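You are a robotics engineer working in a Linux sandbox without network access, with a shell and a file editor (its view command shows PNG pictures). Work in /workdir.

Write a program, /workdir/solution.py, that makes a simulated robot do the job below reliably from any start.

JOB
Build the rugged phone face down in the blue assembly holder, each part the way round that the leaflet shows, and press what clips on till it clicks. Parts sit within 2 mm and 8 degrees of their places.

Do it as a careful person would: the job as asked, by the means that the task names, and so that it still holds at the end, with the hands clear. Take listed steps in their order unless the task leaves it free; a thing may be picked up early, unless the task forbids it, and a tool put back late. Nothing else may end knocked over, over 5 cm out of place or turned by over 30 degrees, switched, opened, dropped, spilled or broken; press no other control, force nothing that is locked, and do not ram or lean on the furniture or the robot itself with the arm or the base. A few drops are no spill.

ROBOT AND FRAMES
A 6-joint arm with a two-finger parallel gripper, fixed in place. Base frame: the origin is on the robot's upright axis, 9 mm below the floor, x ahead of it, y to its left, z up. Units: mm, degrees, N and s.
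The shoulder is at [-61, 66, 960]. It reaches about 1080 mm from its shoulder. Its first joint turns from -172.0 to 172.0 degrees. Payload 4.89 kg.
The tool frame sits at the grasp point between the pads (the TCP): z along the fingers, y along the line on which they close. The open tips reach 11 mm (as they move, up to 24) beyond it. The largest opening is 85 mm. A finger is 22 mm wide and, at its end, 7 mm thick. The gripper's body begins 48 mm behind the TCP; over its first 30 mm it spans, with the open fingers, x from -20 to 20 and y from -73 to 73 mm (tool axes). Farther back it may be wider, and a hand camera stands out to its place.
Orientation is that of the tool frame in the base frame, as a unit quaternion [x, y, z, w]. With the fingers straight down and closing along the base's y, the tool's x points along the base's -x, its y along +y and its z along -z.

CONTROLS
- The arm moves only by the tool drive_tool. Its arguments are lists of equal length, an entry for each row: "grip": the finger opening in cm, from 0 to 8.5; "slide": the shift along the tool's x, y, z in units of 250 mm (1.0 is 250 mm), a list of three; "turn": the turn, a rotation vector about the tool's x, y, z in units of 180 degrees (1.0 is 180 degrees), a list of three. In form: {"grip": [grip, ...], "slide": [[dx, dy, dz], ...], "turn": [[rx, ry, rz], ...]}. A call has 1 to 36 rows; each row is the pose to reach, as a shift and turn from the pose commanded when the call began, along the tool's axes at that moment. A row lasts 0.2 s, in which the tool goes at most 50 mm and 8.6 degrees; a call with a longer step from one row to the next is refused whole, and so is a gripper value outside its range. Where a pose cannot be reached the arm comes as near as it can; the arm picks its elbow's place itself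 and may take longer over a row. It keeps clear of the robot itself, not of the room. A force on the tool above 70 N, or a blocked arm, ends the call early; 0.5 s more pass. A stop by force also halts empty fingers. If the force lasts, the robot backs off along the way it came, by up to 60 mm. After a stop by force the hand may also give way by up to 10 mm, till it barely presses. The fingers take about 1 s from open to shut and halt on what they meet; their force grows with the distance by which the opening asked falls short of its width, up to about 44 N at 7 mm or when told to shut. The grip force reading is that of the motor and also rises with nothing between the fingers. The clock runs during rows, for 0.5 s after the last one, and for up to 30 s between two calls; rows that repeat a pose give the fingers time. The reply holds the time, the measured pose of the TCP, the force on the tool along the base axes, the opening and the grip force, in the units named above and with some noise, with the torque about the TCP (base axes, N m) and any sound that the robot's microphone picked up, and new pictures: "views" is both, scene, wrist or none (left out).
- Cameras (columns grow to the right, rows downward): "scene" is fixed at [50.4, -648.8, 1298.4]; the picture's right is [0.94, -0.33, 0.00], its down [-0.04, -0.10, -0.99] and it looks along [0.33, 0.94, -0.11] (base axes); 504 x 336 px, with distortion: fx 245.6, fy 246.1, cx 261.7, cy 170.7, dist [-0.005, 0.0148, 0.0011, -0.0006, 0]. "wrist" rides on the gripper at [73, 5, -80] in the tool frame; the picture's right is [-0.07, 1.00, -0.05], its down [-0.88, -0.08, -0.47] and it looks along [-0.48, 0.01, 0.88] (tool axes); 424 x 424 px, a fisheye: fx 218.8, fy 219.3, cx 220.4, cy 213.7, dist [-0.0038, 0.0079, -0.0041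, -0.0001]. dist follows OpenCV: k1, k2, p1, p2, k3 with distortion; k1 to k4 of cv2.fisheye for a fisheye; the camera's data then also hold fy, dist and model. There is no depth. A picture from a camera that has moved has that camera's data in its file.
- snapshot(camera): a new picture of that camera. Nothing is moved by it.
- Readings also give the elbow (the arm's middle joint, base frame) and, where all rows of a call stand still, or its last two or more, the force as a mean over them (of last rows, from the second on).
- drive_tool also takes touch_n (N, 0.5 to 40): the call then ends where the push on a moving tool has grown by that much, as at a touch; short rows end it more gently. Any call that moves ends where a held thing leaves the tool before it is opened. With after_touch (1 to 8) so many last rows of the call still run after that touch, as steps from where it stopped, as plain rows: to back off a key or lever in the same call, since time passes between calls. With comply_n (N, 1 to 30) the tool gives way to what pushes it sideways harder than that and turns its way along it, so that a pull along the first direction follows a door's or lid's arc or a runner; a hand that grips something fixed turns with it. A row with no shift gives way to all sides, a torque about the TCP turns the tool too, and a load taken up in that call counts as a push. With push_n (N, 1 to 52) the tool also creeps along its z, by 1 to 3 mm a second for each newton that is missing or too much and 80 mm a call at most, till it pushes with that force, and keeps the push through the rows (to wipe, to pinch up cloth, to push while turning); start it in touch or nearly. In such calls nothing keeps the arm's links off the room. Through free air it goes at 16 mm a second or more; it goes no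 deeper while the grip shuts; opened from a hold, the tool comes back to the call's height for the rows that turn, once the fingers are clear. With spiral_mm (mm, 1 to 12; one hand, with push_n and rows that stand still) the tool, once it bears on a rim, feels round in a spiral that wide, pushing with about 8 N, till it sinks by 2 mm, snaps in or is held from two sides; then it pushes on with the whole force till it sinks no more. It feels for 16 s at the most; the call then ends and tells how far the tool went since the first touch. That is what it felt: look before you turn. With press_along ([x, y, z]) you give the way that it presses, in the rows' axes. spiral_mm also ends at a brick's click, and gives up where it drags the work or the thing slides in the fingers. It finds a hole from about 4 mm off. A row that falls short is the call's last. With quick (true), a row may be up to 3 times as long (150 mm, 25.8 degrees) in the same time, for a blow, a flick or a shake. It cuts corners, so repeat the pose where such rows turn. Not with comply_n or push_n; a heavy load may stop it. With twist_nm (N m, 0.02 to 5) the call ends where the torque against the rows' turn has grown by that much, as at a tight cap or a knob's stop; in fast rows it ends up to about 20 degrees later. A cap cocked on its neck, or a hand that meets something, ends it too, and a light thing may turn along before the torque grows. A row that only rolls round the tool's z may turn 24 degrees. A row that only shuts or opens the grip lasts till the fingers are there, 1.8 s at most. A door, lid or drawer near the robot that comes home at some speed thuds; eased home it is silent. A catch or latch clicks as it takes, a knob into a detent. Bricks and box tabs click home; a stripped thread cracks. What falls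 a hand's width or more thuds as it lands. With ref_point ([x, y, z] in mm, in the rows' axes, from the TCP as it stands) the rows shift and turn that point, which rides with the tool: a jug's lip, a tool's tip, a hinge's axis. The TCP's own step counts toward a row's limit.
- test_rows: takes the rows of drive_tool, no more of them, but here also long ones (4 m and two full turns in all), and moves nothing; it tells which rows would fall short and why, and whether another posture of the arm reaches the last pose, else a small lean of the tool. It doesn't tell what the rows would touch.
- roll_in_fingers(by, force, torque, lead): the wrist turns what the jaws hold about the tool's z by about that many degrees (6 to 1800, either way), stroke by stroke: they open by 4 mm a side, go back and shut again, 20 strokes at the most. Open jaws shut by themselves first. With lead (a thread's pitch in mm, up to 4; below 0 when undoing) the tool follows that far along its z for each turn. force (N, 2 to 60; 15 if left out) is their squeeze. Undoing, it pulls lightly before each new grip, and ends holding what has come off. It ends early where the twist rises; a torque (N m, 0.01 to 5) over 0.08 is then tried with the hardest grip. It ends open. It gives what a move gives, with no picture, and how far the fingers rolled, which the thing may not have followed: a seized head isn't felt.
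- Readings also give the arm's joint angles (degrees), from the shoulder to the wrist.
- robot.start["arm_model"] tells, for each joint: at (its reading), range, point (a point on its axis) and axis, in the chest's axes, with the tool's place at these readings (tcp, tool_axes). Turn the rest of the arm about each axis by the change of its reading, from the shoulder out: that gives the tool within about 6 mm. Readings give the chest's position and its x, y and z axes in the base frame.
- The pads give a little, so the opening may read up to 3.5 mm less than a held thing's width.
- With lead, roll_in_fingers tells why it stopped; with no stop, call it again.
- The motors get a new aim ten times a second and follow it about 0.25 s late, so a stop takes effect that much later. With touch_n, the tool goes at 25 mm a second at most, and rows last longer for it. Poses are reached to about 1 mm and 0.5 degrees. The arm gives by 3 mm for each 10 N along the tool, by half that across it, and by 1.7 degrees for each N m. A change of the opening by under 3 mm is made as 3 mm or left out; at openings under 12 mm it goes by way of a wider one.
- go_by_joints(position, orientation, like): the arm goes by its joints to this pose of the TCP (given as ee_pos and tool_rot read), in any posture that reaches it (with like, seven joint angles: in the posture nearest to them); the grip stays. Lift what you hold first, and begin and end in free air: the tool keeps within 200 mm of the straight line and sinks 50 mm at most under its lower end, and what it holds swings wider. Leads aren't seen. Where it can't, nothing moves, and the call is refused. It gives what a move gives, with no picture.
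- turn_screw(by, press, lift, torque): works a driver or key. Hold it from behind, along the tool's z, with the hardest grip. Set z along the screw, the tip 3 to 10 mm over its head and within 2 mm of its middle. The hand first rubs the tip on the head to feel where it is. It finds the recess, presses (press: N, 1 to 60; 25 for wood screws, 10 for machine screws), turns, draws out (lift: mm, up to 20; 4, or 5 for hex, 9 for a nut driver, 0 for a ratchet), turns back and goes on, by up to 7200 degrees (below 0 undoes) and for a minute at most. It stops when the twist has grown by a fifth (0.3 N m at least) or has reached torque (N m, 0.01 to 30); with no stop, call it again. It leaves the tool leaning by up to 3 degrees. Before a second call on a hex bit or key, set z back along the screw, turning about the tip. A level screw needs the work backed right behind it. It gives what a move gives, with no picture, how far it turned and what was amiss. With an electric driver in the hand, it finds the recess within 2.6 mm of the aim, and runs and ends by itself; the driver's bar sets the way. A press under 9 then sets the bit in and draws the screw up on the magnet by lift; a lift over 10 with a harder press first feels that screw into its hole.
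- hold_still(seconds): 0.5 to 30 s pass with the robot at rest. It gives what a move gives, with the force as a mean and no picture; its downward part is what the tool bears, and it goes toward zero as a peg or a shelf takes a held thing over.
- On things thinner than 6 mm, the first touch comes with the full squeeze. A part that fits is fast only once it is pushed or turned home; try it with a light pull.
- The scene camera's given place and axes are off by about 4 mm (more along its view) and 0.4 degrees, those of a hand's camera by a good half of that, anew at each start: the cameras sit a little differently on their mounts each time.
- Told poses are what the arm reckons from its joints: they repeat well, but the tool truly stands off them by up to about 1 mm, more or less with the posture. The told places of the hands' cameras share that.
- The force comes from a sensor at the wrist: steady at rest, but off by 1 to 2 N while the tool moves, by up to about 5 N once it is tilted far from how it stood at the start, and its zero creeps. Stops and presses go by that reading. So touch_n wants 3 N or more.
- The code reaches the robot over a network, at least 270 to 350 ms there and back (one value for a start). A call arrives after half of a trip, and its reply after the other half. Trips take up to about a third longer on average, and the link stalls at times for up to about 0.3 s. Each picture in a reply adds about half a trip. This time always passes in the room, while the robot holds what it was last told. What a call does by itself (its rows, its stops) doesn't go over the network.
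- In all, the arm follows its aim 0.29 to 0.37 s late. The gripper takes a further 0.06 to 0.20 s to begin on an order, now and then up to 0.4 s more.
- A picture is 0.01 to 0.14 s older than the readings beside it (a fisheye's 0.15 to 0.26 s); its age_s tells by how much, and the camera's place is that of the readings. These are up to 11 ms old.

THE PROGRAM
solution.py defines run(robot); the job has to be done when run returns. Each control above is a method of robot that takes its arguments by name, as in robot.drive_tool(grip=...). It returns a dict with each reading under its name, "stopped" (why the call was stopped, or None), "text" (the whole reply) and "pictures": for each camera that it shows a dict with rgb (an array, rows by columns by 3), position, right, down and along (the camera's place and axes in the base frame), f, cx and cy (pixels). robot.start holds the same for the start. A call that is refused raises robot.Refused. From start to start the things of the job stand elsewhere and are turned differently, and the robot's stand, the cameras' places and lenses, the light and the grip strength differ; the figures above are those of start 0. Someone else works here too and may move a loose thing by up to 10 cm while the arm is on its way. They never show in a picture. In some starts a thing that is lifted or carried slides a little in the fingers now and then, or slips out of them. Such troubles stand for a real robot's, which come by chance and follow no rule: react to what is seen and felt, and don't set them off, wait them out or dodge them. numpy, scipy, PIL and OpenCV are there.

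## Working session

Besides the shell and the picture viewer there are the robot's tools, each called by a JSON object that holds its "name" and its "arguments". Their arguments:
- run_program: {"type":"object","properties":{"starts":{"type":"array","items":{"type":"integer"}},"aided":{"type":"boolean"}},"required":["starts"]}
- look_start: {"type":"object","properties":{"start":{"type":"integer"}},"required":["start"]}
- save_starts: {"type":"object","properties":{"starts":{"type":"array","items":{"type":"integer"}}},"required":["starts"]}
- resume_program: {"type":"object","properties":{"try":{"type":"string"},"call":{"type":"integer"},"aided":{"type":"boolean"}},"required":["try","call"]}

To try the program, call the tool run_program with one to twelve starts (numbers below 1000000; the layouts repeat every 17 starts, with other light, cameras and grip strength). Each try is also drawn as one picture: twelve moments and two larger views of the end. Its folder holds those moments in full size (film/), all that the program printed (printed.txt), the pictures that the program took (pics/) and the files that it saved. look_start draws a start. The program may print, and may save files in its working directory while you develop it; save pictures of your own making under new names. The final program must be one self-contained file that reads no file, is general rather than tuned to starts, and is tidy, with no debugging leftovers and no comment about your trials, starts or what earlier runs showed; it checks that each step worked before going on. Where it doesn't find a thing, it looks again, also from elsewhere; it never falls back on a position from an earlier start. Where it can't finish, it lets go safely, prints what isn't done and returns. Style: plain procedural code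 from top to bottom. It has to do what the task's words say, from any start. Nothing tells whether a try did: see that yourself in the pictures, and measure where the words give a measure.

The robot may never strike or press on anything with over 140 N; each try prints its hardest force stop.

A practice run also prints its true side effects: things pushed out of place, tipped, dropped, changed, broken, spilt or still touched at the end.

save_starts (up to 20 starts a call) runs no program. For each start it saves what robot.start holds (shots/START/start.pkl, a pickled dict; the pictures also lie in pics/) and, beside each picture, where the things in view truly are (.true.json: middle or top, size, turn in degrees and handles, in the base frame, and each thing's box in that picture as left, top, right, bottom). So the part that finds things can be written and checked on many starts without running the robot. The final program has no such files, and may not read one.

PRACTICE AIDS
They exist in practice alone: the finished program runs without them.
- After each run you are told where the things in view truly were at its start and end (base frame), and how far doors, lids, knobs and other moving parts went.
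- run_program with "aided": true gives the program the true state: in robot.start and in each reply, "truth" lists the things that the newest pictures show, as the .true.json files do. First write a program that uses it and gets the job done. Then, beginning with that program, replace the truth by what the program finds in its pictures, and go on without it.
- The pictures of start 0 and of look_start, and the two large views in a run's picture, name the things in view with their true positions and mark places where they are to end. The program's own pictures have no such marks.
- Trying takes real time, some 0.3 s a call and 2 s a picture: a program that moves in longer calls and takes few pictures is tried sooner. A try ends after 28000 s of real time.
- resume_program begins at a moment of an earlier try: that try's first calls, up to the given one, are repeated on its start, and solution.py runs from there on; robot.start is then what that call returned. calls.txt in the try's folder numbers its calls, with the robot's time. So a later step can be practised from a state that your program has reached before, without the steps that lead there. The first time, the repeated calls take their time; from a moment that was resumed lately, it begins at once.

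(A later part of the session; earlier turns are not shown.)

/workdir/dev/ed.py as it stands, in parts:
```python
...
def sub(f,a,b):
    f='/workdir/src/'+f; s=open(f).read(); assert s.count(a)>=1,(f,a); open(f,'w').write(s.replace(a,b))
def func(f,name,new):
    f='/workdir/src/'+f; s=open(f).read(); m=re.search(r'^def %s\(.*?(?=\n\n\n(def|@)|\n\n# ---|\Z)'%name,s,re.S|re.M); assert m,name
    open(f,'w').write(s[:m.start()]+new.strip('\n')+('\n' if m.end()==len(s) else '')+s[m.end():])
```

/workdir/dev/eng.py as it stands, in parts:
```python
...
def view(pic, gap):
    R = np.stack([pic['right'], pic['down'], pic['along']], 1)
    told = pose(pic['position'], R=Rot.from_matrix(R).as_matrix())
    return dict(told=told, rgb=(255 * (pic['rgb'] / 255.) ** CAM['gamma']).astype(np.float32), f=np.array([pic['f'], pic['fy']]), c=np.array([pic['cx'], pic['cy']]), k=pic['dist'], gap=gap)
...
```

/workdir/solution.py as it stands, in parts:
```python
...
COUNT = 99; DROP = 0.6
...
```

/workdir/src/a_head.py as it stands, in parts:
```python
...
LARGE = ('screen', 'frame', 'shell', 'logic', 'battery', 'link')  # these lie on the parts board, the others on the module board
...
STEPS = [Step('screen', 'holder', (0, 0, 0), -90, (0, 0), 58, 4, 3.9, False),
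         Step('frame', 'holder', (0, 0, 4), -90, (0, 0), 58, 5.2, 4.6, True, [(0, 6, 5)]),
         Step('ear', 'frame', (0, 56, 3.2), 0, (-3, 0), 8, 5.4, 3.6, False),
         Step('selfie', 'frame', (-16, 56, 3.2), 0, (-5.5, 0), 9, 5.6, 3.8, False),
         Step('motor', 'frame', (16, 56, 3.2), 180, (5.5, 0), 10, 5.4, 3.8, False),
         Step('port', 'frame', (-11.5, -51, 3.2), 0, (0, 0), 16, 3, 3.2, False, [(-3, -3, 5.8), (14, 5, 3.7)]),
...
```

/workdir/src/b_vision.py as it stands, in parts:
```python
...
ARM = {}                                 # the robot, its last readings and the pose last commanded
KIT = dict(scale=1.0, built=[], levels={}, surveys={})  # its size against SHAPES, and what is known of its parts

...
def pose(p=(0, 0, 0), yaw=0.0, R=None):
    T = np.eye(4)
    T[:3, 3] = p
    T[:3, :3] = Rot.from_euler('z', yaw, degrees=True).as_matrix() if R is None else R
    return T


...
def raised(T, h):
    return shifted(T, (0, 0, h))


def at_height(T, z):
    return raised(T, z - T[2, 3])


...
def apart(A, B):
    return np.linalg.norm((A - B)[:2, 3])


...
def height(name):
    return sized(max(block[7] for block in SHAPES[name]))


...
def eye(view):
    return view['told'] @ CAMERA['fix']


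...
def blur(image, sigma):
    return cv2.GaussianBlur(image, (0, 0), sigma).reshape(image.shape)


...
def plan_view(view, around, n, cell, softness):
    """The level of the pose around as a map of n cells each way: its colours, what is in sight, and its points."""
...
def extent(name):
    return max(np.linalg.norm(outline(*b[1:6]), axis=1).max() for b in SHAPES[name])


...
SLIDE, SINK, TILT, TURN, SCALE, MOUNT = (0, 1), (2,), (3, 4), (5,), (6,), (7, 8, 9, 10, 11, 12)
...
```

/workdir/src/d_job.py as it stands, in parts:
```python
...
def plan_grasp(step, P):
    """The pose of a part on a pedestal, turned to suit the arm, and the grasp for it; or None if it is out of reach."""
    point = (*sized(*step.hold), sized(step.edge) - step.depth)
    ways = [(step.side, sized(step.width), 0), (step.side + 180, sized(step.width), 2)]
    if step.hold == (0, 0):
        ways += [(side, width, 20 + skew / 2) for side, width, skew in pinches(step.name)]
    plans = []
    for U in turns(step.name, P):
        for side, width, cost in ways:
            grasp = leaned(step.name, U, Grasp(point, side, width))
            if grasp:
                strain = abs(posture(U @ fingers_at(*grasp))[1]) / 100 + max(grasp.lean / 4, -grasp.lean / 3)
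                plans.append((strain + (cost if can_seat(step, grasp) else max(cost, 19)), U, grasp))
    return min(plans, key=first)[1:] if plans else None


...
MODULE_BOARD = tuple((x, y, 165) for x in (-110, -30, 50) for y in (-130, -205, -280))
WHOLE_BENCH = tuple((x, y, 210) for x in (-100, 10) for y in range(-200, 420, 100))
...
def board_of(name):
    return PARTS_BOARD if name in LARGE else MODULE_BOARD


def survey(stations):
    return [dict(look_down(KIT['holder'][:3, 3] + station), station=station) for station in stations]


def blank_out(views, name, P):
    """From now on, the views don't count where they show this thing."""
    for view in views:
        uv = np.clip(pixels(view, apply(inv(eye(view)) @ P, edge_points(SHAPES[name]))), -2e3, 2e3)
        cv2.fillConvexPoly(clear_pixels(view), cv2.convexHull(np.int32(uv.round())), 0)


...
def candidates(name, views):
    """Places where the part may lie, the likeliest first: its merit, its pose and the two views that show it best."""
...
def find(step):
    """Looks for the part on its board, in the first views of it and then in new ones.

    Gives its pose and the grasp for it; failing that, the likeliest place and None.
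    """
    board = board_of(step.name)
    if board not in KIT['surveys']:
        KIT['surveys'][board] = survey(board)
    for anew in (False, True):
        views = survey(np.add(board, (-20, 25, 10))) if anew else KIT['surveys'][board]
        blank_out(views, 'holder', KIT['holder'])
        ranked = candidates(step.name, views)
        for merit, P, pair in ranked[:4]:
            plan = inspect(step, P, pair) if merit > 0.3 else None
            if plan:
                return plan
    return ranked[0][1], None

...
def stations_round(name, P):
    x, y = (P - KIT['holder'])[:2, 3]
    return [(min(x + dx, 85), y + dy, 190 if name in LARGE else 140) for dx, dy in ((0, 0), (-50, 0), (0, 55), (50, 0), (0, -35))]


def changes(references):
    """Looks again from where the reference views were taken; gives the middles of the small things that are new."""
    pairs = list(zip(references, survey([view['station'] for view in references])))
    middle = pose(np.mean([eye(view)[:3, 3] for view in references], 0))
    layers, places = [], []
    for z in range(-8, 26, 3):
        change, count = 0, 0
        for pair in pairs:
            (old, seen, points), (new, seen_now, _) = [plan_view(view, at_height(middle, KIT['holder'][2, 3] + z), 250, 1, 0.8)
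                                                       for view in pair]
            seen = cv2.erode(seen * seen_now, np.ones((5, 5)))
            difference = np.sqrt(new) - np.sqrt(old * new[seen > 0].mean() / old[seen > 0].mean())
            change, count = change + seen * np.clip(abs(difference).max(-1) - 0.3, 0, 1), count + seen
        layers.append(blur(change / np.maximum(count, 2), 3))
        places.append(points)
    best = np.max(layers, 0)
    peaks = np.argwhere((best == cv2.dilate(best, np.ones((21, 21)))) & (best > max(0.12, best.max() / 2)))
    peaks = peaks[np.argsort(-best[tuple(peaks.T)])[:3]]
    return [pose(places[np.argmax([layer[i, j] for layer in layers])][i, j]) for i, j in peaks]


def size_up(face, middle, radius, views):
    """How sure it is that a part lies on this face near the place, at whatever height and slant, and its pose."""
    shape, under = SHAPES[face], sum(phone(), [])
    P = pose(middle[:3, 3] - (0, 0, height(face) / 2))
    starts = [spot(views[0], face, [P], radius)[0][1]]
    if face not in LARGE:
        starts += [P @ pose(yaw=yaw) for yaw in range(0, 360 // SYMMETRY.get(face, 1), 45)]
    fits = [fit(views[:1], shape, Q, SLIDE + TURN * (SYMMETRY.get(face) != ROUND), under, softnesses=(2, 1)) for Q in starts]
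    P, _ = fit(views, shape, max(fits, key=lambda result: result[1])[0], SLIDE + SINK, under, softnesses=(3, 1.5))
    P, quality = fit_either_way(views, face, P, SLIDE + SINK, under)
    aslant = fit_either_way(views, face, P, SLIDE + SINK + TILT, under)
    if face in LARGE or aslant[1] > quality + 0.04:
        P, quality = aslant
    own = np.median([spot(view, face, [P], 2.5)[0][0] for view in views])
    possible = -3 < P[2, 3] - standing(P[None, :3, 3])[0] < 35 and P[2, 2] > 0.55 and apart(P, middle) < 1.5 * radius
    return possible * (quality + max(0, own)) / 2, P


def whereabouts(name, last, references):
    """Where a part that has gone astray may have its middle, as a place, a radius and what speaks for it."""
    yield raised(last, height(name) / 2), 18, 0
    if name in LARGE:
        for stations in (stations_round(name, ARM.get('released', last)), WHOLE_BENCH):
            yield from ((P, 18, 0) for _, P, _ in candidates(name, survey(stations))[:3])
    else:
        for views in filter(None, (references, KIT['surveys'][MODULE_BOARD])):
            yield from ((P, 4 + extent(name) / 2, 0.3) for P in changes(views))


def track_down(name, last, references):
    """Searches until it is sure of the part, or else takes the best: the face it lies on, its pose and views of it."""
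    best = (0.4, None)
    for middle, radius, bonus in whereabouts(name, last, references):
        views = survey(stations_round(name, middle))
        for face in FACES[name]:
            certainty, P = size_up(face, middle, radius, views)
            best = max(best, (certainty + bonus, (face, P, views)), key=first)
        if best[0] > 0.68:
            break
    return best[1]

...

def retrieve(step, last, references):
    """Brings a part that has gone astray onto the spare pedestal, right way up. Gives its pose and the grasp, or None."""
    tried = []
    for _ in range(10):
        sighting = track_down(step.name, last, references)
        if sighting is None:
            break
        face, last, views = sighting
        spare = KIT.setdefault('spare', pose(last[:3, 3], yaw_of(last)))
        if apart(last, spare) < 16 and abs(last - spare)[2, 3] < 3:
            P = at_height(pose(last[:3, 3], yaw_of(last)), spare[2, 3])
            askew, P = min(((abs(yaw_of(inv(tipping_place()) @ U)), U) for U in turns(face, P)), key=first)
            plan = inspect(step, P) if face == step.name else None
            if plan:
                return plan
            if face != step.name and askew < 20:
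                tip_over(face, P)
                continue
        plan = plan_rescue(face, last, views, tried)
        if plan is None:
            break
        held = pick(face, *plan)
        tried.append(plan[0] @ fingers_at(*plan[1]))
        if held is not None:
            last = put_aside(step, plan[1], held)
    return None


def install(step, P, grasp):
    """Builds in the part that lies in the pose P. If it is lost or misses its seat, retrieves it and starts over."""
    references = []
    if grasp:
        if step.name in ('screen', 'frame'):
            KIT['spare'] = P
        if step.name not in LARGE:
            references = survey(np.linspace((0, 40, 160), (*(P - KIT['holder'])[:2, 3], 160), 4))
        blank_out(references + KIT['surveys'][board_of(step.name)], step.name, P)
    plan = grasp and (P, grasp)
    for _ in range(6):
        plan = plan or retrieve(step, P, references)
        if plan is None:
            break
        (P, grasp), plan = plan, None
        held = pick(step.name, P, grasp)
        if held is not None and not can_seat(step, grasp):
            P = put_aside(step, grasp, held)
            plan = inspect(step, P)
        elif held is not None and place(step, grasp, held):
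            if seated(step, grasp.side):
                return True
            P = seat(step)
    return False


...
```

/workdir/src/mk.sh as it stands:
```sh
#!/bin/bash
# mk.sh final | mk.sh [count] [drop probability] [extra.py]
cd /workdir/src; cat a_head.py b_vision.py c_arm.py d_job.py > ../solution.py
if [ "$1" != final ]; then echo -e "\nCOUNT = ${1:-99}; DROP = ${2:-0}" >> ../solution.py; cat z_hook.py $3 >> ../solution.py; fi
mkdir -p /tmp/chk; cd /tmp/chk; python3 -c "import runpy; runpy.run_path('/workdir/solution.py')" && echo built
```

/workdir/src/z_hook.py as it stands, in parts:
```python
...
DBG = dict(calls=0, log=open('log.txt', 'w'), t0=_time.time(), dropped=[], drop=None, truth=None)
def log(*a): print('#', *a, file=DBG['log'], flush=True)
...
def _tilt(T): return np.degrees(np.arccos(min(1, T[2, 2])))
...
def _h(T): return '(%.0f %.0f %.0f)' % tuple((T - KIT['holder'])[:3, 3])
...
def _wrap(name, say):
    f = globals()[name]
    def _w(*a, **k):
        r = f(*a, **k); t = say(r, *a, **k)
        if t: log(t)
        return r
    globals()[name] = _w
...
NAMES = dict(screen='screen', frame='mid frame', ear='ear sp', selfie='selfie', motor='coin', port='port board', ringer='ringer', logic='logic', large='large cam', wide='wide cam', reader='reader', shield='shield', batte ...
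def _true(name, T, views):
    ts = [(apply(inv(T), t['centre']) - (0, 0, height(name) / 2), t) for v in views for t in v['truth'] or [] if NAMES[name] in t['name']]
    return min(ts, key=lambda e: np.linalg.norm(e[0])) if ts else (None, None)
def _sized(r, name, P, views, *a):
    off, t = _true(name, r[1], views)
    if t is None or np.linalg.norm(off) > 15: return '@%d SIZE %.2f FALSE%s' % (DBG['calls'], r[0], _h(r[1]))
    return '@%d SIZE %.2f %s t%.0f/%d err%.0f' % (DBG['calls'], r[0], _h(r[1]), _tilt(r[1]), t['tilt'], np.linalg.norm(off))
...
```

```bash
cd /workdir && cat src/c_arm.py src/z_hook.py; cat dev/dr.sh dev/t28.py dev/t29.py dev/new.py dev/ed.py
```

```text
# ---------------------------------------------------------------- the arm

DOWN = pose(R=np.diag([1.0, -1.0, -1.0]))


def note(reply):
    ARM['at'] = pose(reply['ee_pos'], R=Rot.from_quat(reply['tool_rot']).as_matrix())
    ARM['gap'] = reply['finger_gap']
    ARM['clicked'] = ARM.get('clicked') or any(sound in str(reply.get('heard')) for sound in ('snap', 'click'))
    return reply


def begin(robot):
    note(robot.start)
    ARM.update(robot=robot, aim=ARM['at'], grip=min(85.0, ARM['gap']), chest=np.array(robot.start['chest position']))


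def posture(T):
    """How far the arm stretches for this pose of the tool, and the angle of its last joint."""
    wrist = T[:3, 3] - 242 * T[:3, 2] - ARM['chest'] - (60, 0, 0)
    swing = np.arctan2(wrist[1], wrist[0]) - np.arcsin(min(1, 134 / np.hypot(*wrist[:2])))
    across = np.array([-np.sin(swing), np.cos(swing), 0])
    link = np.cross(T[:3, 2], across)
    link /= np.linalg.norm(link)
    return np.linalg.norm(wrist - 134 * across - 100 * link), np.degrees(np.arctan2(T[:3, 1] @ link, T[:3, 1] @ across))


def reachable(*poses):
    return all(stretch < 806 and abs(roll) < 171 for stretch, roll in map(posture, poses))


def within_reach(T):
    while posture(T)[0] > 800:
        T = shifted(T, -0.01 * T[:3, 3] * (1, 1, 0))
    return T


def fingers_at(point, side, gap, lean=0):
    """The tool's pose with the fingers' lowest edge at the point; a lean above 0 lifts the camera."""
    a = np.radians(lean)
    tips = pose((-11 * np.clip(lean / 25, -1, 1), 0, tip_reach(gap)))
    return pose(point, side) @ pose((0, 0, (11 - abs(tips[0, 3])) * abs(np.sin(a)))) @ DOWN @ twist([0, 0, 0, 0, a, 0]) @ inv(tips)


def line(A, B, stride):
    """Rows from A to B, turning the way that keeps the last joint within its range."""
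    turn = Rot.from_matrix(A[:3, :3].T @ B[:3, :3])
    roll = 2 * np.arctan2(*turn.as_quat()[2:])
    lean = (turn * Rot.from_rotvec([0, 0, -roll])).as_rotvec()
    roll += 2 * np.pi * np.round((np.radians(posture(B)[1] - posture(A)[1]) - roll) / (2 * np.pi))
    way = (B - A)[:3, 3]
    n = int(np.ceil(max(np.linalg.norm(way) / stride, np.degrees(np.hypot(roll, np.linalg.norm(lean))) / 8.2, 0.5)))
    return [pose(A[:3, 3] + f * way, R=A[:3, :3] @ (Rot.from_rotvec(f * lean) * Rot.from_rotvec([0, 0, f * roll])).as_matrix())
            for f in np.arange(1, n + 1) / n]


def drive(rows, **options):
    """Runs the rows and keeps track of the commanded pose. Tells whether they ran to their end."""
    for k in range(0, len(rows), 36):
        A, B = ARM['aim'], rows[k:k + 36][-1]
        steps = [inv(A) @ T for T in rows[k:k + 36]]
        reply = note(ARM['robot'].drive_tool(
            grip=[ARM['grip'] / 10] * len(steps), slide=[(D[:3, 3] / 250).tolist() for D in steps],
            turn=[(Rot.from_matrix(D[:3, :3]).as_rotvec() / np.pi).tolist() for D in steps], **options))
        off, askew = (ARM['at'] - B)[:3, 3], Rot.from_matrix(ARM['at'][:3, :3] @ B[:3, :3].T).as_rotvec()
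        if 'measured one' in reply['text']:
            ARM['aim'] = ARM['at']
        elif options:
            way = A[:3, 2] if 'push_n' in options else (B - A)[:3, 3]
            ARM['aim'] = shifted(B, way * (way @ off) / (way @ way + 1e-9))
        else:
            trust = 0.2 * (max(np.linalg.norm(D[:3, 3]) for D in steps) > 2.5)
            ARM['aim'] = pose(B[:3, 3] + off * np.where(abs(off) > 1, trust > 0, trust),
                              R=Rot.from_rotvec(askew * np.where(abs(askew) > 0.011, trust > 0, trust / 2)).as_matrix() @ B[:3, :3])
        if reply['stopped']:
            return False
    return True


def go(*poses, grip=None, stride=45, rest=0, **options):
    """Moves through the poses by at most stride mm a row, then stays for so many rows."""
    if grip is not None:
        ARM['grip'] = float(np.clip(grip, 0, 85))
    path = [ARM['aim'], *poses]
    return drive([row for A, B in zip(path, poses) for row in line(A, B, stride)] + path[-1:] * rest, **options)


def travel(T, clearance=32, **options):
    """Goes to the pose with the fingertips at least so high over the holder's plate on the way."""
    z = KIT['holder'][2, 3] + tip_reach(0) + clearance
    over = [at_height(U, z) for U in (ARM['aim'], T) if U[2, 3] < z - 1]
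    return go(*[U for U in over for _ in range(2)], T, **options)


def settle(T, tolerance):
    """The arm stops up to half a millimetre off, differently each time: comes in anew until it stands well."""
    for k in range(10):
        if (abs(T - ARM['at'])[:3, 3] <= np.multiply(tolerance, 1 + k / 8)).all():
            break
        swerve = 1.8 * (tolerance[0] < 0.5)
        if not go(shifted(T, (swerve * np.cos(2.4 * k), swerve * np.sin(2.4 * k), 4)), T, stride=3):
            break


def look():
    view = make_view(ARM['robot'].snapshot(camera='wrist')['pictures']['wrist'], ARM['gap'])
    if len(CAMERA['mounts']) < 12:
        CAMERA['mounts'].append(inv(ARM['at']) @ view['told'])
        mounts = np.array(CAMERA['mounts'])
        CAMERA['mount'] = pose(mounts[:, :3, 3].mean(0), R=Rot.from_matrix(mounts[:, :3, :3]).mean().as_matrix())
    return view


def look_down(point):
    """A picture from a camera at the point, or as near to it as the arm reaches."""
    T = within_reach(pose(np.add(point, (0, -73, -80)), 90) @ DOWN)
    go(at_height(ARM['aim'], max(ARM['aim'][2, 3], T[2, 3] - 30)), T, grip=85, rest=1)
    return look()


def touch(T, above=4, below=6):
    """Lowers the shut fingers lightly onto what lies near the pose; gives how far above the pose they stop."""
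    go(raised(T, above), stride=8)
    go(raised(T, -below), stride=1, touch_n=3)
    return (ARM['at'] - T)[2, 3]

# ==== DEV HOOK
import pickle as _pk, sys as _sys, time as _time, os as _os
cv2.setNumThreads(1)
np.set_printoptions(precision=2, suppress=True, linewidth=200)
DBG = dict(calls=0, log=open('log.txt', 'w'), t0=_time.time(), dropped=[], drop=None, truth=None)
def log(*a): print('#', *a, file=DBG['log'], flush=True)
def _stack(k=2):
    fr = _sys._getframe(k); st = []
    while fr and fr.f_code.co_name not in ('run', 'build', 'install', '<module>'): st.append(fr.f_code.co_name); fr = fr.f_back
    return '/'.join([x for x in st[::-1] if x not in ('drive', 'go', 'look', '_w', '<listcomp>', 'find', '_carry')])
class Spy:
    def __init__(s, r): s.r = r; s.start = r.start; s.Refused = r.Refused
    def __getattr__(s, n):
        def f(**kw):
            st = _stack(); forced = False
            if DBG['drop'] is not None and 'carry' in st:
                way = np.linalg.norm(np.diff([[0, 0, 0]] + kw['slide'], axis=0), axis=1).cumsum()
                k = int(np.searchsorted(way, DBG['drop'] * way[-1])); DBG['drop'] = None; forced = True
                kw = {key: v[:k + 2] for key, v in kw.items()}; kw['grip'] = [g if i < k else min(8.5, ARM['gap'] / 10 + .6) for i, g in enumerate(kw['grip'])]
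            r = getattr(s.r, n)(**kw); DBG['calls'] += 1
            if forced: r = dict(r, stopped='forced', text='FORCED left the tool measured one')
            if r.get('heard'): DBG['f'] = kw.get('push_n', 0)
            if n == 'snapshot':
                DBG['truth'] = r.get('truth')
                _pk.dump(dict(r['pictures'][kw['camera']], truth=r.get('truth'), gap=ARM['gap'], at=ARM['at'], CAMERA=CAMERA, KIT=_kit(), where=st), open('p%04d.pkl' % DBG['calls'], 'wb'))
                print(DBG['calls'], st, 'PIC', file=DBG['log'], flush=True)
            elif 'ee_pos' in r:
                extra = [l for l in r['text'].split('\n') if l.split(':')[0] not in ('time_s','ee_pos','tool_rot','wrist_force','mean force','moment','finger_gap','grasp_force','joint angles','elbow','chest position','chest axes','stops so far') and not l.startswith('joints allow')]
                extra = ' | '.join(extra).replace("the force on the tool changed by as much as was asked; the commanded pose now lies on the row's line, as far along as the tool got", 'TOUCH')
                print(DBG['calls'], st, r['time_s'], {k: v for k, v in kw.items() if k not in ('grip', 'slide', 'turn')} or '', r['ee_pos'], 'F', r.get('mean force') or r['wrist_force'], 'gap %.1f' % (10 * kw.get('grip', [0])[-1]), r['finger_gap'], r['grasp_force'], extra, file=DBG['log'], flush=True)
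            return r
        return f
def _kit(): return dict(KIT, built=len(KIT['built']), surveys={})
def _tilt(T): return np.degrees(np.arccos(min(1, T[2, 2])))
def _b(T): return '(%.1f %.1f %.1f y%.1f)' % (*T[:3, 3], yaw_of(T))
def _h(T): return '(%.0f %.0f %.0f)' % tuple((T - KIT['holder'])[:3, 3])
def _d(T): return '(%.2f %.2f %.2f y%.1f)' % (*T[:3, 3], yaw_of(T))
def _wrap(name, say):
    f = globals()[name]
    def _w(*a, **k):
        r = f(*a, **k); t = say(r, *a, **k)
        if t: log(t)
        return r
    globals()[name] = _w
_wrap('look', lambda v: v.update(truth=DBG['truth']))
_wrap('fit', lambda r, v, s, T, free, *a, **k: 'fit%d%s q%.2f' % (len(v), _d(inv(T) @ r[0]), r[1]))
NAMES = dict(screen='screen', frame='mid frame', ear='ear sp', selfie='selfie', motor='coin', port='port board', ringer='ringer', logic='logic', large='large cam', wide='wide cam', reader='reader', shield='shield', battery='phone battery', link='link', shell='back shell', guard='guard', bumper='bumper')
def _true(name, T, views):
    ts = [(apply(inv(T), t['centre']) - (0, 0, height(name) / 2), t) for v in views for t in v['truth'] or [] if NAMES[name] in t['name']]
    return min(ts, key=lambda e: np.linalg.norm(e[0])) if ts else (None, None)
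def _sized(r, name, P, views, *a):
    off, t = _true(name, r[1], views)
    if t is None or np.linalg.norm(off) > 15: return '@%d SIZE %.2f FALSE%s' % (DBG['calls'], r[0], _h(r[1]))
    return '@%d SIZE %.2f %s t%.0f/%d err%.0f' % (DBG['calls'], r[0], _h(r[1]), _tilt(r[1]), t['tilt'], np.linalg.norm(off))
_wrap('size_up', _sized)
def _inhand(r, view, base, held=()):
    if base != 'holder': return
    s, T = held[0]; name = [n for n in SHAPES if SHAPES[n] is s][0]; off, t = _true(name, T, [view])
    if t is None: return
    dy = (t['yaw'] - yaw_of(T) + 45) % 90 - 45 if SYMMETRY.get(name) != ROUND else 0
    if name == 'link': off += (0.8, 0, 3.3)
    if abs(off).max() > 1.7 or t['tilt'] > 2 or abs(dy) > 2: return 'SLID true %s y%.0f tilt %s' % (np.round(off, 1), dy, t['tilt'])
_wrap('realign', _inhand)
_wrap('spot', lambda r, v, n, p, radius, *a: radius == 12 and _sys._getframe(2).f_code.co_name == 'inspect' and 'spot %.2f' % r[0][0])
_wrap('candidates', lambda r, *a: '@%d cands %s' % (DBG['calls'], ' '.join('%.2f' % c[0] + _h(c[1]) for c in r[:3])))
_g = lambda r: 's%d l%d' % (r[1].side, r[1].lean)
_wrap('inspect', lambda r, *a: '@%d ' % DBG['calls'] + ('REJECT' if r is None else 'plan %s %s' % (_b(r[0]), _g(r))))
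_wrap('track_down', lambda r, *a: 'NOTFOUND' if r is None else 'rescue %s at %.0f %.0f' % (_g(r), *r[1].point[:2]))
_wrap('touch', lambda r, *a: 'touch %.2f' % r)
_wrap('rub', lambda r, x: 'RUB %.1f' % x)
_wrap('pick', lambda r, *a: '@%d PICKFAIL' % DBG['calls'] if r is None else 'picked gap %.1f' % ARM['gap'])
_wrap('place', lambda r, *a: '@%d ' % DBG['calls'] + ('placed' if r else 'LOST'))
_wrap('lies_flat', lambda r, *a: not r and 'NOTFLAT')
_wrap('clicks_home', lambda r, *a: 'click%s' % DBG.get('f') if r else 'NOCLICK')
def _save(name):
    _pk.dump((_kit(), CAMERA, {k: ARM[k] for k in ('aim', 'grip', 'chest')}, DBG['calls']), open('state_%d.pk' % DBG['calls'], 'wb'))
    return 'STATE %s %d wall %.0f cpu %.0f' % (name, DBG['calls'], _time.time() - DBG['t0'], _time.process_time())
_wrap('record', lambda r, s: _save(s.name))
_wrap('find_holder', lambda r: 'holder %s s%.3f ' % (_b(KIT['holder']), KIT['scale']) + _save('holder') if r else 'NOHOLDER')
_c = carry
def _carry(step, grasp, T):
    if step not in DBG['dropped'] and DBG['rng'].random() < DROP: DBG['drop'] = DBG['rng'].random(); DBG['dropped'].append(step)
    return _c(step, grasp, T)
carry = _carry
_run = run
def run(robot):
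    DBG['rng'] = np.random.default_rng(int(robot.start['pictures']['wrist']['rgb'].sum()))
    _i = install; globals()['install'] = lambda s, p: len(KIT['built']) < COUNT and (_i(s, p) or log('GAVEUP') or DROP > 0 and s.name not in ('screen', 'frame', 'logic', 'shell'))
    try: _run(Spy(robot))
    except Exception as e:
        import traceback; log('CRASH', repr(e)[:150], [(f.name, f.lineno) for f in traceback.extract_tb(e.__traceback__)][-4:])
#!/bin/bash
# drop / anomaly report
/workdir/dev/sh.sh "$1" '^# fit|cands|spot|picked|plan|placed|touch|click[0-9N]' '==|SLID|LOST|PICKFAIL|NOCLICK|NOTFLAT|!!|SIZE|CRASH|REJECT' | sed -E 's/ wall [0-9]+ cpu [0-9]+//; s/ \(the readings.*stop\)//; s/force on the tool passed its limit at//; s/ l0//g; s/STATE //; s/ place.carry.travel left the tool; @[0-9]+ LOST/ drop/; s/ put_aside.carry.travel left the tool/ dropA/; s/rescue /R/g; s/ at / /g' | grep -v '^END$' | cut -c1-${2:-600}
from new import *
cv2.setNumThreads(1)
def bench_sets(run):
    ns=pics(run,'track_down'); out=[]
    for n in ns:
        v=pic(run,n); q=(eye(v)-KIT['holder'])[:3,3]
        if np.linalg.norm(q-(-100,-320,190))<12: out.append(n)
    return out
for run in ('032_start15','032_start0'):
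    S=bench_sets(run); print(run,S)
    for a,c in list(zip(S,S[1:]))[:14]:
        idx=[11+k for k in (1,2,3,4)]
        old=[dict(pic(run,a+2*k),station=0) for k in idx]; news=[pic(run,c+2*k) for k in idx]; sys.modules["new"].survey=lambda s:news
        t=time.time(); r=changes(old); print(a,c,[np.round((P-KIT['holder'])[:3,3]).astype(int).tolist() for P in r],'%.1fs'%(time.time()-t),flush=True)
from new import *
cv2.setNumThreads(1)
rng=np.random.default_rng(0)
for run,n,name,q in (('032_start0',254,'ear',(39,-130,-1)),('032_start0',937,'selfie',(57,-70,-6)),('032_start0',2144,'large',(65,-80,-6)),('032_start5',270,'motor',(-67,-164,0)),('032_start15',1120,'selfie',(53,-9,11)),('032_start5',151,'ear',(45,-82,-6)),('032_start5',216,'selfie',(-1,-160,0)),('032_start11',180,'selfie',(16,-88,-1)),('032_start11',203,'selfie',(-73,263,6)),('032_start0',1929,'port',(-24,-131,4)),('032_start15',2569,'ringer',(23,-152,0))):
    vs=[pic(run,n+2*k) for k in range(5)]; M=pose(KIT['holder'][:3,3]+q+rng.normal(0,1.2,3)); t=time.time(); out=[]
    for face in FACES[name]:
        s,P=size_up(face,M,4+extent(name)/2,vs); out.append('%s %.2f %s t%.0f'%(face.split()[-1],s,np.round(apply(P,(0,0,height(face)/2))-KIT['holder'][:3,3]-q).astype(int),np.degrees(np.arccos(P[2,2]))))
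    print(run,n,' | '.join(out),'%.0fs'%(time.time()-t),flush=True)
import sys, glob, time, os
os.environ['OMP_NUM_THREADS']=os.environ['OPENBLAS_NUM_THREADS']='1'
for _f in ('a_head','b_vision','c_arm','d_job'): exec(compile(open('/workdir/src/%s.py'%_f).read(),'/workdir/src/%s.py'%_f,'exec'))
import vis
np.set_printoptions(precision=2, suppress=True, linewidth=200)
def pic(run,n):
    p=vis.load('/workdir/runs/%s/p%04d.pkl'%(run,n)); CAMERA.update(p['CAMERA']); KIT.clear(); KIT.update(p['KIT'],built=STEPS[:p['KIT']['built']]); ARM['chest']=np.array([0,0,960.])
    v=make_view(p,p['gap']); v['truth']=p['truth']; v['where']=p['where']; return v
def pics(run,where=''): return [int(l.split()[0]) for l in open('/workdir/runs/%s/log.txt'%run) if l.endswith('PIC\n') and where in l]
def b(T): return '(%.1f %.1f %.1f y%.1f)' % (*T[:3, 3], yaw_of(T))
def overlay(v,things,centre,c=110,size=660,gamma=.7):
    uv0=np.round(pixels(v,apply(inv(eye(v)),centre)))-c//2; k=size/c
    im=cv2.warpAffine(v['rgb'],np.float32([[k,0,-(uv0[0]-.5)*k-.5],[0,k,-(uv0[1]-.5)*k-.5]]),(size,size),flags=cv2.INTER_CUBIC); im=np.uint8(255*(np.clip(im,0,255)/255)**gamma)
    for shape,T in things:
        for bl in shape:
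            uv=pixels(v,apply(inv(eye(v))@T,KIT['scale']*lifted(outline(*bl[1:6],*bl[8:]),max(bl[6:8]))))
            cv2.polylines(im,[np.int32(((uv-uv0+.5)*k-.5)*16)],True,(0,255,0),1,cv2.LINE_AA,4)
    return im[::-1,::-1].copy()
NAMES = dict(screen='screen', frame='mid frame', ear='ear sp', selfie='selfie', motor='coin', port='port board', ringer='ringer', logic='logic', large='large cam', wide='wide cam', reader='reader', shield='shield', battery='phone battery', link='link', shell='back shell', guard='guard', bumper='bumper')
def true(v,name): return [pose(np.array(t['centre'])-(0,0,height(name)/2),t['yaw']) for t in v['truth'] or [] if NAMES[name] in t['name']]
import re
def sub(f,a,b):
    f='/workdir/src/'+f; s=open(f).read(); assert s.count(a)>=1,(f,a); open(f,'w').write(s.replace(a,b))
def func(f,name,new):
    f='/workdir/src/'+f; s=open(f).read(); m=re.search(r'^def %s\(.*?(?=\n\n\n(def|@)|\n\n# ---|\Z)'%name,s,re.S|re.M); assert m,name
    open(f,'w').write(s[:m.start()]+new.strip('\n')+('\n' if m.end()==len(s) else '')+s[m.end():])
```

```bash
cd /workdir/dev && cat t23.py sh.sh an.sh br.sh lg.sh; python3 t23.py '032*' | head -70; nproc
```

```text
from new import *
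# true pose after each drop
for d in sorted(glob.glob('/workdir/runs/'+sys.argv[1])):
    run=d.split('/')[-1]; ps=pics(run); out=[]
    for l in open(d+'/log.txt'):
        if 'left the tool' in l and 'carry' in l:
            n=int(l.split()[0]); at=np.array(eval(l[l.index('['):l.index(']')+1])); found=None
            for m in [p for p in ps if p>n][:6]:
                v=pic(run,m); name=STEPS[len(KIT['built'])].name
                ts=sorted([t for t in v['truth'] or [] if NAMES[name] in t['name']],key=lambda t:np.linalg.norm(t['centre']-at))
                if ts: found=ts[0]; break
            H=KIT['holder'][:3,3]
            out.append('%d %s %s'%(n,name,'unseen' if not found else '%s t%d d%.0f'%(np.round(found['centre']-H).astype(int),found['tilt'],np.linalg.norm((found['centre']-at)[:2]))))
    print(run,'; '.join(out).replace('  ',' '))
#!/bin/bash
# sh.sh run_start [exclude] [only-parts-regex]
for d in /workdir/runs/$1; do echo "== ${d##*/}"
grep -E '^#|left the|force on|reach|block' $d/log.txt | grep -vE "${2:-XXXX}" | sed -E 's/^([0-9]+ [^ ]+) .*(left the tool|force on the tool[^;]*|out of reach|block[a-z]*).*/!!\1 \2/' | tr -s ' ' | tr -d "',{}" | sed 's/^# //; s/np\.//g; s/-0\.00/0/g; s/ 0\.00/ 0/g; s/\b0\././g' | cut -c1-160 | awk '{printf "%s%s", $0, (/STATE/ ? "\n" : "; ")} END {print "END"}' | grep -E "${3:-.}|END$"
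done
#!/bin/bash
# anomalies only
/workdir/dev/br.sh "$1" '==|SLID|LOST|PICKFAIL|NOCLICK|NOTFLAT|!!|REDO' | sed -E 's/ \([0-9. -]+ y[-0-9.]+\)//g; s/ l0 w[0-9.]+ True//g; s/@[0-9]+ placed; //g; s/(@[0-9]+) REJECT; (@[0-9]+ REJECT; )*/\1 REJ; /g; s/place.carry.travel left the tool; @[0-9]+ //g; s/\[ */[/g; s/ y0 tilt 0//g; s/ 0 y-?0?\.0\)/)/g' | grep -v '^END$' | cut -c1-${2:-420}
#!/bin/bash
# brief: br.sh runs [only]
/workdir/dev/sh.sh "$1" '^# fit|cands|spot|picked' "$2" | sed -E 's/ wall [0-9]+ cpu [0-9]+//; s/ w[0-9.]+ True//; s/@[0-9]+ placed; //; s/ \(the readings.*stop\)//; s/force on the tool passed its limit at//; s/ l0;/;/; s/plan //g; s/touch /t/g; s/STATE //'
#!/bin/bash
awk -v a=$2 -v b=$3 '{ if ($1 ~ /^[0-9]+$/) n=$1; if (n>=a && n<=b) print }' /workdir/runs/$1/log.txt | grep -Ev "${4:-XXXX}" | sed 's/stopped in row//' | tr -s ' ' | tr -d "',{}" | cut -c1-220
032_start0 69 screen [-56 192 16] t0 d41; 110 screen [-98 328  6] t0 d42; 179 frame [-43 108 -3] t7 d38; 250 ear [ 39 -130  -1] t180 d39; 933 selfie [ 57 -70 -6] t180 d22; 2062 logic [-76 272  5] t0 d28; 2140 large [ 65 -80 -6] t180 d31; 2343 battery [ 23 198  4] t12 d35; 2384 battery [-33 73 -1] t13 d38; 2501 link [-103 257  6] t4 d28; 3589 shell [-29 44  7] t24 d14
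032_start11 166 selfie [ 16 -88 -1] t0 d24; 507 logic [-52 276  4] t0 d27
032_start15 92 frame [-97 229  6] t0 d1; 162 ear unseen; 1106 selfie unseen; 1406 motor unseen; 2555 ringer unseen; 2789 logic [-36 355  5] t0 d29
032_start5 137 ear [ 45 -82 -6] t0 d23; 202 selfie [ -1 -160  0] t0 d37; 266 motor [ -67 -164  0] t180 d29; 1420 port [-111 207  9] t13 d12; 1698 ringer [ 49 -251  6] t47 d37; 2685 logic [-116 149  -7] t0 d55
2
```

```bash
cd /workdir/dev && cat > /tmp/e1.py <<'EOF'
import sys; sys.path.insert(0,'/workdir/dev')
from ed import *
func('d_job.py','changes','''
def changes(references):
    """Looks again from where the reference views were taken; gives the small things that are new, as (strength, middle)."""
    pairs = list(zip(references, survey([view['station'] for view in references])))
    middle = pose(np.mean([eye(view)[:3, 3] for view in references], 0))
    layers, places = [], []
    for z in KIT['holder'][2, 3] + np.arange(-8, 26, 3):
        change, count = 0, 0
        for pair in pairs:
            (old, seen, points), (new, seen_now, _) = [plan_view(view, at_height(middle, z), 280, 1, 0.8) for view in pair]
            near = np.linalg.norm((points - eye(pair[0])[:3, 3])[..., :2], axis=-1) < 130
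            seen = cv2.erode(seen * seen_now * near, np.ones((5, 5)))
            difference = np.sqrt(new) - np.sqrt(old * new[seen > 0].mean() / old[seen > 0].mean())
            change, count = change + seen * np.clip(abs(difference).max(-1) - 0.3, 0, 1), count + seen
        layers.append(blur(change / np.maximum(count, 2), 3))
        places.append(points)
    best = np.max(layers, 0)
    peaks = np.argwhere((best == cv2.dilate(best, np.ones((21, 21)))) & (best > max(0.12, best.max() / 2)))
    found = [(best[i, j], pose(places[np.argmax([layer[i, j] for layer in layers])][i, j])) for i, j in peaks]
    return sorted(found, key=first, reverse=True)[:3]
''')
sub('d_job.py',"max(fits, key=lambda result: result[1])[0], SLIDE + SINK, under, softnesses=(3, 1.5))","max(fits, key=lambda result: result[1] - (apart(result[0], P) > radius))[0], SLIDE + SINK,\n               under, softnesses=(3, 1.5))")
func('d_job.py','whereabouts','''
def whereabouts(name, last):
    """Where a part that has gone astray may have its middle, as a place, a radius and what speaks for it."""
    yield raised(last, height(name) / 2), 18, 0
    if name in LARGE:
        for stations in (stations_round(name, ARM.get('released', last)), WHOLE_BENCH):
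            yield from ((P, 18, 0) for _, P, _ in candidates(name, survey(stations))[:3])
    else:
        for views in (KIT['route'], KIT['surveys'][MODULE_BOARD]):
            yield from ((P, 4 + extent(name) / 2, min(0.3, strength / 2)) for strength, P in changes(views))
''')
sub('d_job.py',"def track_down(name, last, references):","def track_down(name, last):")
sub('d_job.py',"whereabouts(name, last, references):","whereabouts(name, last):")
sub('d_job.py',"def retrieve(step, last, references):","def retrieve(step, last):")
sub('d_job.py',"track_down(step.name, last, references)","track_down(step.name, last)")
sub('d_job.py',"retrieve(step, P, references)","retrieve(step, P)")
sub('d_job.py','''    references = []
    if grasp:
        if step.name in ('screen', 'frame'):
            KIT['spare'] = P
        if step.name not in LARGE:
            references = survey(np.linspace((0, 40, 160), (*(P - KIT['holder'])[:2, 3], 160), 4))
        blank_out(references + KIT['surveys'][board_of(step.name)], step.name, P)
''','''    if grasp:
        if step.name in ('screen', 'frame'):
            KIT['spare'] = P
        blank_out(KIT['route'] + KIT['surveys'][board_of(step.name)], step.name, P)
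''')
sub('d_job.py','''        for merit, P, pair in ranked[:4]:
''','''        if step.name not in LARGE:  # should the part fall on its way, it will stand out against these views
            KIT['route'] = survey(np.linspace((0, 50, 160), (*(ranked[0][1] - KIT['holder'])[:2, 3], 160), 4))
        for merit, P, pair in ranked[:4]:
''')
sub('b_vision.py',"levels={}, surveys={})","levels={}, surveys={}, route=[])")
# hook
sub('z_hook.py',"surveys={})","surveys={}, route=[])")
sub('z_hook.py',"if NAMES[name] in t['name']]","if NAMES[name.split()[0]] in t['name']]")
sub('z_hook.py','''def _sized(r, name, P, views, *a):
    off, t = _true(name, r[1], views)
    if t is None or np.linalg.norm(off) > 15: return '@%d SIZE %.2f FALSE%s' % (DBG['calls'], r[0], _h(r[1]))
    return '@%d SIZE %.2f %s t%.0f/%d err%.0f' % (DBG['calls'], r[0], _h(r[1]), _tilt(r[1]), t['tilt'], np.linalg.norm(off))
_wrap('size_up', _sized)
''','''class Abort(Exception): pass
_wrap('size_up', lambda r, face, *a: 'sz %s%.2f' % (face.split()[-1][:3], r[0]))
_wrap('changes', lambda r, v: '@%d CH %s' % (DBG['calls'], ' '.join('%.2f' % s + _h(P) for s, P in r)))
def _tracked(r, name, last):
    if r is None: return '@%d NOTFOUND' % DBG['calls']
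    off, t = _true(r[0], r[1], r[2])
    if t is None or np.linalg.norm(off) > 12:
        log('@%d TRACK FALSE %s%s' % (DBG['calls'], r[0], _h(r[1])))
        if DROP: raise Abort
        return
    return '@%d TRACK %s%s t%.0f/%d err%.0f' % (DBG['calls'], r[0].split()[-1], _h(r[1]), _tilt(r[1]), t['tilt'], np.linalg.norm(off))
_wrap('track_down', _tracked)
_wrap('tip_over', lambda r, *a: '@%d TIP' % DBG['calls'])
_wrap('put_aside', lambda r, *a: '@%d ASIDE' % DBG['calls'])
''')
sub('z_hook.py',"_wrap('track_down', lambda r, *a: 'NOTFOUND' if","_wrap('plan_rescue', lambda r, *a: 'NOPLAN' if")
sub('z_hook.py',"    _i = install; globals()['install'] = lambda s, p: len(KIT['built']) < COUNT and (_i(s, p) or log('GAVEUP') or DROP > 0 and s.name not in ('screen', 'frame', 'logic', 'shell'))\n",
"""    _i = install
    def _install(s, *a):
        try: ok = _i(s, *a)
        except Abort: ok = False
        return ok or log('GAVEUP') or DROP > 0 and s.name not in ('screen', 'frame', 'logic', 'shell')
    globals()['install'] = _install
    del STEPS[COUNT if COUNT > 15 else 99:]
    _r = record
    def _record(s):
        _r(s)
        if len(KIT['built']) >= COUNT: raise SystemExit
    globals()['record'] = _record
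""")
sub('z_hook.py',"    del STEPS[COUNT if COUNT > 15 else 99:]\n","")
sub('z_hook.py',"    except Exception as e:","    except SystemExit: pass\n    except Exception as e:")
sub('z_hook.py',"if step not in DBG['dropped'] and DBG['rng'].random() < DROP:","if step not in DBG['dropped'] and DBG['rng'].random() < DROP and (DROP < 1 or step.name not in LARGE):")
sub('z_hook.py',"'run', 'build', 'install', '<module>'","'run', 'build', 'install', '_install', '<module>'")
EOF
python3 /tmp/e1.py && sed -i 's/SIZE|CRASH/TRACK|NOTFOUND|GAVEUP|CRASH/' dr.sh && ../src/mk.sh 7 1
```

```text
built
```

{"name": "run_program", "arguments": {"starts": [1,4,8,13], "aided": true}}

```text
start 1: the program ran to its end; ended at 2593 s after 1113 calls; force stops 0; side effects: none; picture: runs/033_start1/film.png
truly, at the start (base frame, mm): touch screen module middle [614.0, 736.0, 752.0], turned -78.0 degrees; logic board middle [747.0, 765.0, 752.0], turned 86.0 degrees; rugged phone battery middle [763.0, 679.0, 753.0], turned -78.0 degrees; metal mid frame middle [631.0, 652.0, 753.0], turned -78.0 degrees; orange back shell middle [648.0, 569.0, 755.0], turned -78.0 degrees
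truly, at the end (base frame, mm): rugged phone battery middle [763.0, 679.0, 753.0], turned -78.0 degrees; metal mid frame middle [775.0, 453.0, 759.0], turned -89.0 degrees; large camera middle [838.0, 167.0, 754.0], turned -93.0 degrees; blue wide camera middle [821.0, 269.0, 754.0], turned 82.0 degrees; copper shield can middle [833.0, 215.0, 754.0], turned 87.0 degrees; white card reader middle [814.0, 326.0, 754.0], turned 179.0 degrees; orange back shell middle [648.0, 569.0, 755.0], turned -78.0 degrees; black lens guard middle [728.0, 228.0, 754.0], turned -82.0 degrees; black rubber bumper middle [666.0, 302.0, 754.0], turned -83.0 degrees; black rubber bumper middle [677.0, 245.0, 754.0], turned 94.0 degrees; black rubber bumper middle [684.0, 192.0, 754.0], turned -66.0 degrees; black rubber bumper middle [691.0, 141.0, 754.0], turned -82.0 degrees; module board middle [752.0, 231.0, 744.0], turned -82.0 degrees; square microscope column middle [700.0, 25.0, 762.0], turned -85.0 degrees; stand parts board middle [757.0, -43.0, 745.0], turned -85.0 degrees; white focus mount middle [758.0, -79.0, 769.0], turned -85.0 degrees

start 4: the program ran to its end; ended at 1698 s after 783 calls; force stops 0; side effects: none; picture: runs/033_start4/film.png
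truly, at the start (base frame, mm): touch screen module middle [561.0, 670.0, 746.0], turned -86.0 degrees; logic board middle [692.0, 679.0, 745.0], turned 105.0 degrees; ringer speaker middle [650.0, 79.0, 748.0], turned -113.0 degrees; green port board middle [619.0, 246.0, 748.0], turned 89.0 degrees; rugged phone battery middle [701.0, 593.0, 747.0], turned -86.0 degrees; metal mid frame middle [566.0, 584.0, 746.0], turned -86.0 degrees; copper shield can middle [704.0, 125.0, 747.0], turned -98.0 degrees; orange link strip middle [707.0, 508.0, 746.0], turned -86.0 degrees; orange back shell middle [571.0, 499.0, 749.0], turned -86.0 degrees; black lens guard middle [608.0, 165.0, 747.0], turned -98.0 degrees; module board middle [633.0, 161.0, 738.0], turned -98.0 degrees; square microscope column middle [639.0, -64.0, 755.0], turned -89.0 degrees; black column foot middle [570.0, -172.0, 754.0], turned -89.0 degrees
truly, at the end (base frame, mm): touch screen module middle [702.0, 359.0, 743.0], turned -90.0 degrees; logic board middle [692.0, 679.0, 745.0], turned 105.0 degrees; red selfie camera middle [758.0, 375.0, 751.0], turned 91.0 degrees; ringer speaker middle [566.0, 585.0, 752.0], turned -158.0 degrees; rugged phone battery middle [701.0, 593.0, 747.0], turned -86.0 degrees; metal mid frame middle [702.0, 359.0, 747.0], turned -89.0 degrees; large camera middle [716.0, 229.0, 748.0], turned -106.0 degrees; blue wide camera middle [712.0, 176.0, 748.0], turned -98.0 degrees; copper shield can middle [704.0, 124.0, 747.0], turned -98.0 degrees; white card reader middle [697.0, 73.0, 747.0], turned -98.0 degrees; orange link strip middle [706.0, 508.0, 746.0], turned -86.0 degrees; orange back shell middle [571.0, 499.0, 749.0], turned -86.0 degrees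; black lens guard middle [608.0, 165.0, 747.0], turned -98.0 degrees; black rubber bumper middle [569.0, 249.0, 748.0], turned -98.0 degrees; black rubber bumper middle [562.0, 198.0, 748.0], turned -98.0 degrees; black rubber bumper middle [554.0, 146.0, 748.0], turned -98.0 degrees

start 8: the program ran to its end; ended at 1900 s after 846 calls; force stops 0; side effects: none; picture: runs/033_start8/film.png
truly, at the start (base frame, mm): touch screen module middle [676.0, 523.0, 750.0], turned -91.0 degrees; logic board middle [809.0, 524.0, 749.0], turned -95.0 degrees; ringer speaker middle [666.0, -75.0, 750.0], turned 70.0 degrees; green port board middle [722.0, 75.0, 750.0], turned 26.0 degrees; rugged phone battery middle [811.0, 435.0, 751.0], turned -91.0 degrees; metal mid frame middle [675.0, 437.0, 750.0], turned -91.0 degrees; orange link strip middle [810.0, 350.0, 750.0], turned -91.0 degrees; orange back shell middle [674.0, 350.0, 753.0], turned -91.0 degrees; black lens guard middle [676.0, 20.0, 750.0], turned -131.0 degrees; black column foot middle [564.0, -307.0, 762.0], turned -95.0 degrees; square microscope column middle [654.0, -192.0, 763.0], turned -95.0 degrees; white focus mount middle [698.0, -318.0, 770.0], turned -95.0 degrees; stand parts board middle [704.0, -278.0, 743.0], turned -95.0 degrees; microscope base middle [695.0, -495.0, 745.0], turned -95.0 degrees; stereo microscope head middle [828.0, -321.0, 798.0], turned -95.0 degrees
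truly, at the end (base frame, mm): touch screen module middle [766.0, 211.0, 747.0], turned -95.0 degrees; logic board middle [809.0, 524.0, 749.0], turned -95.0 degrees; red selfie camera middle [823.0, 222.0, 755.0], turned -95.0 degrees; ear speaker middle [821.0, 206.0, 755.0], turned -95.0 degrees; coin motor middle [820.0, 191.0, 755.0], turned -169.0 degrees; ringer speaker middle [714.0, 203.0, 755.0], turned -95.0 degrees; rugged phone battery middle [811.0, 435.0, 751.0], turned -91.0 degrees; metal mid frame middle [766.0, 211.0, 751.0], turned -95.0 degrees; orange link strip middle [810.0, 350.0, 750.0], turned -91.0 degrees; orange back shell middle [674.0, 350.0, 753.0], turned -91.0 degrees; black lens guard middle [676.0, 21.0, 750.0], turned -130.0 degrees; module board middle [695.0, 4.0, 741.0], turned -131.0 degrees; phone parts board middle [729.0, 436.0, 745.0], turned -91.0 degrees; leaflet middle [987.0, 98.0, 862.0], turned -93.0 degrees; square microscope column middle [654.0, -192.0, 763.0], turned -95.0 degrees

start 13: the program ran to its end; ended at 1787 s after 826 calls; force stops 0; side effects: none; picture: runs/033_start13/film.png
truly, at the start (base frame, mm): touch screen module middle [604.0, 673.0, 753.0], turned -71.0 degrees; logic board middle [723.0, 712.0, 753.0], turned -88.0 degrees; green port board middle [714.0, 230.0, 755.0], turned 103.0 degrees; rugged phone battery middle [752.0, 638.0, 754.0], turned -71.0 degrees; metal mid frame middle [630.0, 596.0, 754.0], turned -71.0 degrees; orange link strip middle [778.0, 562.0, 754.0], turned -71.0 degrees; orange back shell middle [657.0, 519.0, 756.0], turned -71.0 degrees; black lens guard middle [727.0, 157.0, 755.0], turned -80.0 degrees
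truly, at the end (base frame, mm): touch screen module middle [759.0, 394.0, 751.0], turned -84.0 degrees; red selfie camera middle [810.0, 414.0, 758.0], turned 96.0 degrees; ringer speaker middle [713.0, 377.0, 758.0], turned -84.0 degrees; green port board middle [710.0, 400.0, 758.0], turned -84.0 degrees; metal mid frame middle [759.0, 394.0, 755.0], turned -84.0 degrees; blue wide camera middle [821.0, 195.0, 755.0], turned -81.0 degrees; orange back shell middle [657.0, 519.0, 756.0], turned -71.0 degrees; black lens guard middle [729.0, 158.0, 755.0], turned -81.0 degrees; module board middle [753.0, 161.0, 746.0], turned -81.0 degrees; phone parts board middle [679.0, 613.0, 749.0], turned -71.0 degrees; leaflet middle [1037.0, 296.0, 870.0], turned -99.0 degrees; square microscope column middle [729.0, -27.0, 766.0], turned -84.0 degrees
```

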